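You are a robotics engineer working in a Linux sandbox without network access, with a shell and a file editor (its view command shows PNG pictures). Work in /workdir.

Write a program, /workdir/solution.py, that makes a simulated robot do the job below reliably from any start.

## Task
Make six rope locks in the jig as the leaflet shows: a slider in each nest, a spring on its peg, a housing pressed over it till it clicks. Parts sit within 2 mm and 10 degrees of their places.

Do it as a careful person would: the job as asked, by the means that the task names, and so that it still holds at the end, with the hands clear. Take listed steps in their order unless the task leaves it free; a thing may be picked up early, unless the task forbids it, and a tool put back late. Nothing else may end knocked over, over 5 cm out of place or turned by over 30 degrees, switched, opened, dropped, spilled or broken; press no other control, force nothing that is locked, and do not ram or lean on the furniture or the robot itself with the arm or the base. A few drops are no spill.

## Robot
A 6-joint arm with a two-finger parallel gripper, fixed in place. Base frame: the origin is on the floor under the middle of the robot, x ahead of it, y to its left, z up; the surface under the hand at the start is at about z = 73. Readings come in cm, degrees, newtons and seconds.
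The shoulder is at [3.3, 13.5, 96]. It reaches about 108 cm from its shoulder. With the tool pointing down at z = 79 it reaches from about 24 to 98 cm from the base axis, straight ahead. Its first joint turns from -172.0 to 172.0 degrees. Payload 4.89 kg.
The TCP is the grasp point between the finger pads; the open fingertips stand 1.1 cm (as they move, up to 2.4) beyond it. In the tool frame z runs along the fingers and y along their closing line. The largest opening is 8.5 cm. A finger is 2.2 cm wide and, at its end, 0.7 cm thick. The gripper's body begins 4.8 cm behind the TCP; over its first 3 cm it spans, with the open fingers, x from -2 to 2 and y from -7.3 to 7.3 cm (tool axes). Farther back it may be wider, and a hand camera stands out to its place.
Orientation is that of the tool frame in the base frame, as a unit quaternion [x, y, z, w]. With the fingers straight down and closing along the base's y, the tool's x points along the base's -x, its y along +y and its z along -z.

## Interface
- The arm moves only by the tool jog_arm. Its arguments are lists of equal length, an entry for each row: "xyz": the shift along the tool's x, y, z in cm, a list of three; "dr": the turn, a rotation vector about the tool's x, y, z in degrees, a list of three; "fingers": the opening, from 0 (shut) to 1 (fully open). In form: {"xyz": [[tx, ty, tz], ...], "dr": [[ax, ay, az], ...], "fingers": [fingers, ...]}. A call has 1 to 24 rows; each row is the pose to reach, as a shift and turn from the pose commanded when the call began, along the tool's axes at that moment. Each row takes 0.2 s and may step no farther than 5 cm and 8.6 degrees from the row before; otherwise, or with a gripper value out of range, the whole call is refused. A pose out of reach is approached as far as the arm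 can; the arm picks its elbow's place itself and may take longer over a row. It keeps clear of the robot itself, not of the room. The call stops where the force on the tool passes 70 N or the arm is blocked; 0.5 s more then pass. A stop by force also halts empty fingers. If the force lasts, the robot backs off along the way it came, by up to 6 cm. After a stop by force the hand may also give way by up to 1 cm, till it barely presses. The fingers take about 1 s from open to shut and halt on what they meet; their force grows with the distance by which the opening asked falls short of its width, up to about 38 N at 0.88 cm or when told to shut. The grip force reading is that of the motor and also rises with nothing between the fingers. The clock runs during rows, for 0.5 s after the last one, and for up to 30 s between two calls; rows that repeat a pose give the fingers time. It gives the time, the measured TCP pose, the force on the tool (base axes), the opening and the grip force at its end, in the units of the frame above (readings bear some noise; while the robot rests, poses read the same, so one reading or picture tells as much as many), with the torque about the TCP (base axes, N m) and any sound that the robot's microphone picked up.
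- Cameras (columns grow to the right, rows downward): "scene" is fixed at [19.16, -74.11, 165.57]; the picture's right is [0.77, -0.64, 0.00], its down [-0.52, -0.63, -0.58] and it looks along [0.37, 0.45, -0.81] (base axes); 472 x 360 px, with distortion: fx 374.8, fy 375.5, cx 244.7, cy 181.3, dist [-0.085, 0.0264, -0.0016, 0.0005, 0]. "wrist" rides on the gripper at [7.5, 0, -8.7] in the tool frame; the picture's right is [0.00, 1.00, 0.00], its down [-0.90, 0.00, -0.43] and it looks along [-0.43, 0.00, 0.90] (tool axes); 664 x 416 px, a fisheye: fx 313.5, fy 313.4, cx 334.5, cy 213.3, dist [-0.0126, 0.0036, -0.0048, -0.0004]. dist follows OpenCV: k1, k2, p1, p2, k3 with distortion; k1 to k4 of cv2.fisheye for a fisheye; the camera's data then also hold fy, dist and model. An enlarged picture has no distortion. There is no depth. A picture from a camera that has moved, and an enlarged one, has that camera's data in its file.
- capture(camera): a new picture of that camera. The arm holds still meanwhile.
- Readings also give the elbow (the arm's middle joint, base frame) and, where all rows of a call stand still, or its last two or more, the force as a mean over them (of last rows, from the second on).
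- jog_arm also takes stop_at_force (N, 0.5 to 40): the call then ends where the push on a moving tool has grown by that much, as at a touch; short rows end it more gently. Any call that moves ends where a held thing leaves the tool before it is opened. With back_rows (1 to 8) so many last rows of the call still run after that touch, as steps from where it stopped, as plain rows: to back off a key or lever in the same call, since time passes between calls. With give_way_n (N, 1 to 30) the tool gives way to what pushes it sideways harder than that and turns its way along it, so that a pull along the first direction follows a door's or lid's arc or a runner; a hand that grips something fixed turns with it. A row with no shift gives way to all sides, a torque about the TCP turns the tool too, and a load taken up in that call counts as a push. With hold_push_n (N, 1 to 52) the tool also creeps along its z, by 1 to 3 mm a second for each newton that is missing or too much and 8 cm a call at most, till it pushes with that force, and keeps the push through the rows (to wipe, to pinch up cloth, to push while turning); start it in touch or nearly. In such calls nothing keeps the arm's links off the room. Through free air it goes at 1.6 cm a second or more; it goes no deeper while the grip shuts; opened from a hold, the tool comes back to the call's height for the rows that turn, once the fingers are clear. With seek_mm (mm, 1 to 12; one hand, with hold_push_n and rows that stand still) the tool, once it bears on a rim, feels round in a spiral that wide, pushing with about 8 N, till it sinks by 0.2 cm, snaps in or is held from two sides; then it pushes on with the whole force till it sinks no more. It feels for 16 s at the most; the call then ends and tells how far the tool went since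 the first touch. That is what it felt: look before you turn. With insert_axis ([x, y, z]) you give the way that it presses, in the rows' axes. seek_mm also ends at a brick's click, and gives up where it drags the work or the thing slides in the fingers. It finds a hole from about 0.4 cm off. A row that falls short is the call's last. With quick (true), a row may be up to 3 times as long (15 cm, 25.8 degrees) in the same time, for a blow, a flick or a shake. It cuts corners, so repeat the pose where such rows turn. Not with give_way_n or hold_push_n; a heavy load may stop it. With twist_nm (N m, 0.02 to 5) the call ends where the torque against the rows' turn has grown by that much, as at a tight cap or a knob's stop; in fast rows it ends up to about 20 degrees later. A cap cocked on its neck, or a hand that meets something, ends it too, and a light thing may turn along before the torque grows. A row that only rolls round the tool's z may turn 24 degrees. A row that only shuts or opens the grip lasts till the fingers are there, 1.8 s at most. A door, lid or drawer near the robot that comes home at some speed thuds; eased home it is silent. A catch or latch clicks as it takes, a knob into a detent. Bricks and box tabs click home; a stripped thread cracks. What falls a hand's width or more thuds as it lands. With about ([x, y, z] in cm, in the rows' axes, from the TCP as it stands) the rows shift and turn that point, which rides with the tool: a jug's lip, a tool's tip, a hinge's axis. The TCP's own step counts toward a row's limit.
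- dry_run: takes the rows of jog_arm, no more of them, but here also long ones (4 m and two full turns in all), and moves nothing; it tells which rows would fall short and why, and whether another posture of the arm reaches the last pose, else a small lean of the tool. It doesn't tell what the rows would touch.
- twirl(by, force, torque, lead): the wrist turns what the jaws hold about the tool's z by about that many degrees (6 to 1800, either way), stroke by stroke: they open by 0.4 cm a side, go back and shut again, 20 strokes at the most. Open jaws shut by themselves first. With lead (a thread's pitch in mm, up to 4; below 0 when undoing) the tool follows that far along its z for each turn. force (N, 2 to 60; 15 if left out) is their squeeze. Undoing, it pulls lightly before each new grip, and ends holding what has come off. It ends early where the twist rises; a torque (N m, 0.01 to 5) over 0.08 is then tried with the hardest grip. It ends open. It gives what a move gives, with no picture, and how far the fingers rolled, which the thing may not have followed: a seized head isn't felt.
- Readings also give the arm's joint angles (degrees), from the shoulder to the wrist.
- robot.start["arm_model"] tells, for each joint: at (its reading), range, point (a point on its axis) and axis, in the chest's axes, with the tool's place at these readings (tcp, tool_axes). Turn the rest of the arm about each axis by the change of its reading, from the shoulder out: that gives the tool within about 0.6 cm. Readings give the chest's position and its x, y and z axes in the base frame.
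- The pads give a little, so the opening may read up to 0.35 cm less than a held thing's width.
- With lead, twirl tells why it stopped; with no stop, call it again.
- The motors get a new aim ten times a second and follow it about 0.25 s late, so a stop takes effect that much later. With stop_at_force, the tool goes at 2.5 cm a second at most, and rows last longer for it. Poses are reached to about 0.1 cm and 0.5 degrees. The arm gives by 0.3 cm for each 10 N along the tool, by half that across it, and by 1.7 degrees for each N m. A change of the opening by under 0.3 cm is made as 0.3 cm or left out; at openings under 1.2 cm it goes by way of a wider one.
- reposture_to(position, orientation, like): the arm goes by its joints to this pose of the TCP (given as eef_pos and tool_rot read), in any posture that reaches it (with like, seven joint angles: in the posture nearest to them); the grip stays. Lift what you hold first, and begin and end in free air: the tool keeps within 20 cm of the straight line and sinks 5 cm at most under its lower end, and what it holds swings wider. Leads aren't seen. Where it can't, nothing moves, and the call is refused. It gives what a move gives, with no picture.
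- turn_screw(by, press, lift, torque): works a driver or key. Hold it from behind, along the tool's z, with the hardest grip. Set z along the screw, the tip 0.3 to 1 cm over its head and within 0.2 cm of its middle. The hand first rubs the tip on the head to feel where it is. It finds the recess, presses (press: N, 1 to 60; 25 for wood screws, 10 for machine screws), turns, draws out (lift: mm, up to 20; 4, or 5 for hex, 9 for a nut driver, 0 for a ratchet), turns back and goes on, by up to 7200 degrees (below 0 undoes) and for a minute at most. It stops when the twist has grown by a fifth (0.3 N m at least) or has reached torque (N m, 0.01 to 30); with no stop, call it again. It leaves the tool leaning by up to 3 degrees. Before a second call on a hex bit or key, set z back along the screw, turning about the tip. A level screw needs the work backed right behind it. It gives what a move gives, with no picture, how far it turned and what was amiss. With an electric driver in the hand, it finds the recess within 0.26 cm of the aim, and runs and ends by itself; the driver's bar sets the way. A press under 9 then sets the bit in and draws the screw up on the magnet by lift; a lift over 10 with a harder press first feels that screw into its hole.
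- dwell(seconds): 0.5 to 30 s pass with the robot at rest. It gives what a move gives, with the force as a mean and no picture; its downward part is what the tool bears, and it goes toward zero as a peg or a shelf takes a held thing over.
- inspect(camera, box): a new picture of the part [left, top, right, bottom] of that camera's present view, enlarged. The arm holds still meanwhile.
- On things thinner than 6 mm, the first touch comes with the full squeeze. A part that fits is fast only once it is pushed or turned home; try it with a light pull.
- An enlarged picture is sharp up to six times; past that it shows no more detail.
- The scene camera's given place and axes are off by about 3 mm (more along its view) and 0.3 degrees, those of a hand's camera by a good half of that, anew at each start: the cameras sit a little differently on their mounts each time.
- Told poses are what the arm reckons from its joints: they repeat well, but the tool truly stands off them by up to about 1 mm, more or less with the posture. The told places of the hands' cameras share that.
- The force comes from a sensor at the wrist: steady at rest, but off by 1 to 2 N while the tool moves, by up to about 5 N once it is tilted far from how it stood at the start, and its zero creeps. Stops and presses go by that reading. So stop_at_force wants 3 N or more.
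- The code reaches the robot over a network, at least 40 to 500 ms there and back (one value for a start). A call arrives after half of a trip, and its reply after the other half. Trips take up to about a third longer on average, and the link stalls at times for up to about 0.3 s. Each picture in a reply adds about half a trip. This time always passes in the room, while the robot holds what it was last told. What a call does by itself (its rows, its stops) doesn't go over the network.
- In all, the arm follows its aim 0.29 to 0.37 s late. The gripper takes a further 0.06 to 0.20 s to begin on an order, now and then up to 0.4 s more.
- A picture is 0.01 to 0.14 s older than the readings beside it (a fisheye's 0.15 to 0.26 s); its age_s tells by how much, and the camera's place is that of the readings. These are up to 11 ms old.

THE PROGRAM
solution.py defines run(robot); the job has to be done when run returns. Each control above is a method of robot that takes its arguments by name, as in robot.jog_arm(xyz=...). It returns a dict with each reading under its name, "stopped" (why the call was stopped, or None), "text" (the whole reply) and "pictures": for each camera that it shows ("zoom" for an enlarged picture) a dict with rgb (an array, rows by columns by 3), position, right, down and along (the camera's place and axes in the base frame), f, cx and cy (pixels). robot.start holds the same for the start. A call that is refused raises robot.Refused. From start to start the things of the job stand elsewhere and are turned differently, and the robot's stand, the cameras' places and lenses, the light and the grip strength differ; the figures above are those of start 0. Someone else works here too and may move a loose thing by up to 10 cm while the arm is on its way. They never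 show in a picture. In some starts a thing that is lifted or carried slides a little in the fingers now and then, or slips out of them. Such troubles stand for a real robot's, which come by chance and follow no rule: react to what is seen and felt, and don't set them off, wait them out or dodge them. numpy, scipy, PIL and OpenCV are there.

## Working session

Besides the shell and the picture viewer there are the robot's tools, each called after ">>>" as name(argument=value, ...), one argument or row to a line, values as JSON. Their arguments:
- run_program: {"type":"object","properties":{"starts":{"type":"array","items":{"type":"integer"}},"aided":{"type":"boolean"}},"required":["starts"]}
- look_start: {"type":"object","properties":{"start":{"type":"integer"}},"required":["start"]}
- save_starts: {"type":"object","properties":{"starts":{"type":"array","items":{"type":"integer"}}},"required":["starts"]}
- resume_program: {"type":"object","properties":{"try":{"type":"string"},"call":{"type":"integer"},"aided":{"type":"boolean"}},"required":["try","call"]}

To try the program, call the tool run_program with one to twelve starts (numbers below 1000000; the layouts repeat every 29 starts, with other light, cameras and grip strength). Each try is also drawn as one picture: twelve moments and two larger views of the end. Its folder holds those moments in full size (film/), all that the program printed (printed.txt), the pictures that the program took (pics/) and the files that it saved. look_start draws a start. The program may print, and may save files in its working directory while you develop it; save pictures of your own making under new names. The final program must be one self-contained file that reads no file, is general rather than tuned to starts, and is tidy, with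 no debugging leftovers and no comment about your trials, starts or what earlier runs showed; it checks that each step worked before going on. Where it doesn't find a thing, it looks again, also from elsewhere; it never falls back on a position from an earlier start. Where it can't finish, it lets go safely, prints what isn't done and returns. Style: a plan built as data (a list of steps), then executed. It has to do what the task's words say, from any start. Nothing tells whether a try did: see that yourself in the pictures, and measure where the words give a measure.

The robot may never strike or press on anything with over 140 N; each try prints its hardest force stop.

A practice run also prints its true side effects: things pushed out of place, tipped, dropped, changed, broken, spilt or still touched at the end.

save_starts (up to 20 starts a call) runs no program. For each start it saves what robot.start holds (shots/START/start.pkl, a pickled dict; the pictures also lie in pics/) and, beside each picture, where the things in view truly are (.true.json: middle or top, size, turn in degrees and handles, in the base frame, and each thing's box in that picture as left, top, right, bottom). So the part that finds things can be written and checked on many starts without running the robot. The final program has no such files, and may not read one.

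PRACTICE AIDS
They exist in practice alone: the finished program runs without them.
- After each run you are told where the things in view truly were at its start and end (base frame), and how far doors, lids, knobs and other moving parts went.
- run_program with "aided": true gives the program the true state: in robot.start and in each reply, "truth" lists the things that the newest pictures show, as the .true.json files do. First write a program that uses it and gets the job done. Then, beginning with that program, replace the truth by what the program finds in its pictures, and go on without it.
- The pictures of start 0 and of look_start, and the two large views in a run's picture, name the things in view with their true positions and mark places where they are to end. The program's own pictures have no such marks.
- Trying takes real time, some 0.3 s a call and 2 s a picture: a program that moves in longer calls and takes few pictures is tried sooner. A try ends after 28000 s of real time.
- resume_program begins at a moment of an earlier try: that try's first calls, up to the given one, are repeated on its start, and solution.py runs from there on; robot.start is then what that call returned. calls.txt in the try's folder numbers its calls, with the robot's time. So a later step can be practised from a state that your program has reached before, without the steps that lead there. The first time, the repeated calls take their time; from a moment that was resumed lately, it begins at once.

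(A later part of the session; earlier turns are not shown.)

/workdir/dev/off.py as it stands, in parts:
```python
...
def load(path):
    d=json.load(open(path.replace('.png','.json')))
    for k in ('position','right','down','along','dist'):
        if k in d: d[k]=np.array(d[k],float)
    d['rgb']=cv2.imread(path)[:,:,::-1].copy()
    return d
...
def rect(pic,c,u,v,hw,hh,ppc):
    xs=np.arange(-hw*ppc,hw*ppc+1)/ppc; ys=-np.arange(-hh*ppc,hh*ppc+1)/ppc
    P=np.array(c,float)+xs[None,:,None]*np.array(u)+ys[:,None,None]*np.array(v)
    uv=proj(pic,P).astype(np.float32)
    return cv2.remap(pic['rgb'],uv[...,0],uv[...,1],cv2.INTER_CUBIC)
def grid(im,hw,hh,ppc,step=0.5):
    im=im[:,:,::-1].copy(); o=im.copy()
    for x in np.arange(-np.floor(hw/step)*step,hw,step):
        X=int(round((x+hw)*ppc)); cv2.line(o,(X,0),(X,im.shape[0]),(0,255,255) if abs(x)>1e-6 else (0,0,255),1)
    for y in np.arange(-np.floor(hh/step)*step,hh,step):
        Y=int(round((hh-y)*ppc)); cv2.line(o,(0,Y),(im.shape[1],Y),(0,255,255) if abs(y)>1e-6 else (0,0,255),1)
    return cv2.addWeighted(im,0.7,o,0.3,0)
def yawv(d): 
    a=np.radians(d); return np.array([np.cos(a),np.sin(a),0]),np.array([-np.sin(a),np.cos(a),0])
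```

>>> run_program(
  starts=[0],
)

```text
start 0: the program ran to its end; ended at 209 s after 120 calls; force stops 0; side effects: none; picture: runs/007_start0/film.png
truly, at the start (base frame, cm): rope lock slider middle [65.4, -39.1, 73.3], turned -71.0 degrees; rope lock spring middle [43.0, -34.1, 74.0], turned 56.0 degrees; rope lock slider middle [67.9, -48.6, 74.3], turned -104.0 degrees; rope lock slider middle [55.3, -25.9, 75.3], turned -32.0 degrees; rope lock slider middle [54.4, -32.7, 75.3], turned 2.0 degrees; rope lock slider middle [60.6, -16.9, 75.3], turned -102.0 degrees; rope lock spring middle [70.0, -42.9, 74.0], turned 85.0 degrees; rope lock slider middle [59.8, -45.4, 75.5], turned 61.0 degrees; rope lock spring middle [67.8, -57.6, 74.0], turned -40.0 degrees; rope lock housing middle [58.5, -9.7, 74.8], turned 71.0 degrees; rope lock housing middle [47.1, -13.6, 73.6], turned 71.0 degrees; rope lock housing middle [40.6, -17.8, 73.6], turned -11.0 degrees; rope lock housing middle [68.7, -34.9, 73.6], turned 121.0 degrees; rope lock housing middle [59.7, 9.0, 73.6], turned 39.0 degrees; rope lock housing middle [47.3, -26.2, 73.6], turned -141.0 degrees; housing rack middle [61.3, -5.9, 73.9], turned -89.0 degrees
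truly, at the end (base frame, cm): rope lock slider middle [65.4, -39.1, 73.3], turned -71.0 degrees; rope lock spring middle [43.0, -34.1, 74.0], turned 56.0 degrees; rope lock slider middle [67.9, -48.6, 74.3], turned -104.0 degrees; rope lock slider middle [55.3, -25.9, 75.3], turned -32.0 degrees; rope lock spring middle [60.3, -71.0, 74.0], turned -112.0 degrees; rope lock slider middle [54.4, -32.7, 75.3], turned 2.0 degrees; rope lock spring middle [49.2, -60.4, 74.0], turned -168.0 degrees; rope lock slider middle [60.6, -16.9, 75.3], turned -102.0 degrees; rope lock spring middle [70.0, -42.9, 74.0], turned 85.0 degrees; rope lock slider middle [59.8, -45.4, 75.5], turned 61.0 degrees; rope lock spring middle [67.8, -57.6, 74.0], turned -40.0 degrees; rope lock housing middle [58.5, -9.7, 74.8], turned 71.0 degrees; rope lock housing middle [47.1, -13.6, 73.6], turned 71.0 degrees; rope lock housing middle [40.6, -17.8, 73.6], turned -11.0 degrees; rope lock housing middle [68.7, -34.9, 73.6], turned 121.0 degrees; rope lock housing middle [59.7, 9.0, 73.6], turned 39.0 degrees
diag fast
 -3  -1  +0 | -2  +1  +1 | -1  -0  -1
 +3  -3  -0 | +3  -3  -0 | +1  -0  -0
 -0  -2  -3 | -0  -2  +0 | +1  -2  -3
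 -5  +2  +1 | -4  +2  +1 | -3  -1  -2
 +2  +3  +0 | +3  +3  +0 | +6  +2  +0
 -1  -4  +0 | +0  -4  +0 | -1  -6  +2
diag fast hold
 -6  -4  -1 | -5  -3  -1 | -3  -2  +1
 -5  +3  +1 | -4  +3  +1 | -0  +3  +1
 -4  +2  -2 | -3  +3  -2 | -2  -2  -3
 -1  +1  -1 | -1  +1  -1 | +0  -1  -0
 +1  +0  -3 | +1  +1  -2 | +1  -3  +5
 +5  -3  +5 | +5  -3  +5 | -1  +2  +3
diag slow
 +2  -1  +0 | +3  -1  +0 | +1  +0  +0
 +5  +2  +3 | +5  +3  +4 | +6  -0  +2
 +2  -1  -3 | +2  -1  -2 | -4  +0  -4
 -4  +0  +2 | -3  +0  +3 | -5  +1  -0
 +5  -2  +1 | +6  -2  +1 | +1  -1  -1
 -2  -2  -4 | -1  -1  -1 | +1  -3  -1
small
 +3  -1  -1 | +3  -1  -2 | +2  -2  -3
 -3  +2  -3 | -3  +2  -4 | -1  +2  -5
 -0  -4  -1 | -0  -4  -1 | -0  -5  -3
 +0  +0  +6 | +0  +0  +6 | +1  +0  -3
 +1  -2  -1 | +1  -2  -2 | -1  -1  -1
 -4  +2  -2 | -5  +2  -3 | -3  -1  -1
ease
 -4  -1  +6 | -4  -0  +6 | -3  -1  +4
 +1  +1  +6 | +1  +2  +7 | +3  -0  -2
 +2  -0  -1 | +3  +1  -0 | -5  +4  -3
 +5  -1  +6 | +5  +0  +6 | +4  -1  +5
 +1  +5  +5 | +1  +5  +5 | -3  -1  +2
 +3  +1  +4 | +4  +2  +5 | +3  +2  +5
ramp y
 +3  -0  +5 ,  -4  +6  +3 ,  -4  +4  +3 ,  -4  +2  +3 ,  -4  -0  +3 ,  -4  -2  +3 ,  +2  +1  +4 ,  +2  -1  +4 ,  +2  -3  +4 ,  -6  +2  +7 ,  -7  -0  +6 ,  -7  -2  +6 ,  -4  -1  +7 ,  +1  -2  +4
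ramp x
 -1  -1  +4 ,  -3  -1  +4 ,  -5  -1  +4 ,  -7  -1  +4 ,  -9  -1  +4 ,  -1  +1  +1 ,  -3  -0  +2 ,  -5  -0  +2 ,  -7  -0  +2 ,  -9  -0  +2 ,  -2  -4  +5 ,  +1  +3  +4 ,  -1  +3  +4 ,  -3  +3  +4
```

```bash
cd /workdir; python3 - <<'E'
import sys; sys.path.insert(0,'/workdir/dev')
from off import *
from scipy.optimize import least_squares
def boxes(path,c,yaw,z,hw,hh,sel,minarea):
    p=load(path); u,v=yawv(yaw); ppc=60
    im=rect(p,[c[0],c[1],z],u,v,hw,hh,ppc).astype(float)
    m=sel(im).astype(np.uint8)
    cs,_=cv2.findContours(m,cv2.RETR_EXTERNAL,cv2.CHAIN_APPROX_NONE)
    for k in cs:
        if cv2.contourArea(k)>minarea*ppc*ppc:
            (x,y),(w,h),a=cv2.minAreaRect(k)
            if a>45: w,h,a=h,w,a-90
            print('  c=(%.2f %.2f) size %.2f %.2f ang %.1f'%(x/ppc-hw,hh-y/ppc,(w+1)/ppc,(h+1)/ppc,a))
    return im
J='runs/005_start0/pics/004_zoom.png'
print('nests'); boxes(J,[58,-29],-90,74.8,14,8,lambda i:(i[...,0]<50)&(i[...,2]>1.6*i[...,0])&(i[...,1]<75),3)
print('plate'); im=boxes(J,[58,-29],-90,74.0,14,8,lambda i:(i[...,2]>85),30)
a=grid(im.astype(np.uint8),14,8,60,1)
print('h rack'); H='runs/005_start0/pics/009_zoom.png'
boxes(H,[61.3,-5.9],-89,74.2,8,9,lambda i:(i[...,1]>75)&(i[...,1]>i[...,2]+8),30); boxes(H,[61.3,-5.9],-89,74.8,6,8,lambda i:(i[...,0]<60),3)
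print('s rack'); H='runs/005_start0/pics/013_zoom.png'
boxes(H,[58,-51.5],-90,74.2,8,9,lambda i:(i[...,1]>60)&(i[...,1]>i[...,2]+8),30); boxes(H,[58,-51.5],-90,74.8,6,8,lambda i:(i[...,0]<45),3)
p=load('runs/006_start0/pics/004_zoom.png'); u,v=yawv(0)
b=grid(np.clip(rect(p,[58,-64,74.0],u,v,14,4,60)*2.,0,255).astype(np.uint8),14,4,60,1)
cv2.imwrite('/tmp/a.png',np.vstack([a,b]))
# outlines
for name,path,c,yaw,thr in (('housing','runs/003_start0/pics/017_zoom.png',[47.1,-13.6,74.05],251,130),('slider','runs/003_start0/pics/057_zoom.png',[65.4,-39.1,73.6],-71,110)):
    p=load(path); u,v=yawv(yaw); im=rect(p,c,u,v,2.4,1.8,200)
    m=(im[...,2]>thr).astype(np.uint8)
    cs,hi=cv2.findContours(m,cv2.RETR_CCOMP,cv2.CHAIN_APPROX_NONE)
    k=max(cs,key=cv2.contourArea)[:,0].astype(float); P=np.c_[k[:,0]/200-2.4,1.8-k[:,1]/200]
    if name=='slider': P=P[(P[:,1]>-1.27)&((P[:,0]>0)|(P[:,1]>-0.3))]
    cen=np.array([(P[:,0].max()+P[:,0].min())/2,(P[:,1].max()+P[:,1].min())/2]); P-=cen
    print(name,P.max(0))
    for z in np.r_[-1.39,-1.35,-1.3,-1.25,np.arange(-1.2,1.21,0.2),1.25,1.3,1.35,1.39]:
        s=P[abs(P[:,1]-z)<0.004]
        if len(s): print('   z %.2f x %.3f %.3f'%(z,s[:,0].min(),s[:,0].max()))
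    for k,h in zip(cs,hi[0]):
        if h[3]>=0 and cv2.contourArea(k)>500:
            Q=np.c_[k[:,0,0]/200-2.4,1.8-k[:,0,1]/200]-cen; print('  hole',Q.min(0).round(3),Q.max(0).round(3))
E
```

```text
nests
  c=(-5.97 -2.82) size 5.03 1.58 ang 0.0
  c=(6.42 -2.77) size 4.52 1.58 ang 0.0
  c=(0.01 -2.78) size 5.22 2.09 ang 7.0
  c=(-6.22 2.67) size 4.55 1.60 ang 0.0
  c=(0.10 2.72) size 4.45 1.58 ang -0.0
  c=(6.40 2.74) size 4.56 1.60 ang -0.3
  c=(13.23 6.62) size 1.57 2.78 ang 0.0
  c=(-13.18 6.59) size 1.67 2.83 ang 0.0
plate
  c=(-0.91 1.06) size 26.18 13.79 ang -0.3
h rack
  c=(0.10 -0.05) size 13.12 16.35 ang -0.1
  c=(-2.94 -5.57) size 4.93 1.93 ang 0.0
  c=(3.20 -5.15) size 4.92 2.72 ang 0.0
  c=(-2.95 -0.05) size 4.93 1.86 ang -0.5
  c=(3.18 -0.32) size 4.92 2.47 ang 0.0
  c=(-2.97 5.48) size 4.92 1.94 ang -0.2
  c=(3.17 5.50) size 4.92 1.95 ang 0.0
s rack
  c=(0.09 -0.05) size 13.11 16.28 ang -0.1
  c=(-2.97 -5.57) size 4.32 1.43 ang 0.0
  c=(3.18 -5.56) size 4.32 1.46 ang -0.3
  c=(3.18 -0.03) size 4.33 1.38 ang 0.0
  c=(-3.03 0.21) size 4.45 1.90 ang -0.0
  c=(3.16 5.50) size 4.33 1.45 ang 0.0
  c=(-2.98 5.49) size 4.32 1.47 ang 0.0
housing [2.075  1.4075]
   z -1.39 x -0.940 0.915
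   z -1.35 x -1.110 1.100
   z -1.30 x -1.270 1.265
   z -1.25 x -1.390 1.385
   z -1.20 x -1.485 1.485
   z -1.00 x -1.755 1.760
   z -0.80 x -1.910 1.915
   z -0.60 x -2.000 2.005
   z -0.40 x -2.050 2.050
   z -0.20 x -2.065 2.070
   z -0.00 x -2.070 2.075
   z 0.20 x -2.065 2.065
   z 0.40 x -2.040 2.045
   z 0.60 x -1.985 1.990
   z 0.80 x -1.885 1.885
   z 1.00 x -1.710 1.715
   z 1.20 x -1.395 1.405
   z 1.25 x -1.275 1.280
   z 1.30 x -1.120 1.135
   z 1.35 x -0.900 0.920
   z 1.39 x -0.565 0.610
  hole [-1.335 -0.792] [-0.55   0.013]
  hole [ 0.555 -0.788] [1.34  0.017]
  hole [ 0.2   -0.722] [0.4   0.088]
  hole [-0.395 -0.722] [-0.195  0.088]
slider [1.7725 1.2825]
   z -1.25 x 1.088 1.113
   z -1.20 x 1.242 1.258
   z -1.00 x 1.532 1.537
   z -0.80 x 1.667 1.672
   z -0.60 x 1.747 1.747
   z -0.40 x 1.768 1.773
   z -0.20 x -1.773 1.773
   z -0.00 x -1.773 1.768
   z 0.20 x -1.773 1.768
   z 0.40 x -1.753 1.747
   z 0.60 x -1.698 1.688
   z 0.80 x -1.593 1.587
   z 1.00 x -1.413 1.407
   z 1.20 x -1.103 1.102
   z 1.25 x -0.938 0.937
  hole [-1.352 -0.342] [-0.548  0.428]
  hole [ 0.548 -0.338] [1.342 0.432]
```

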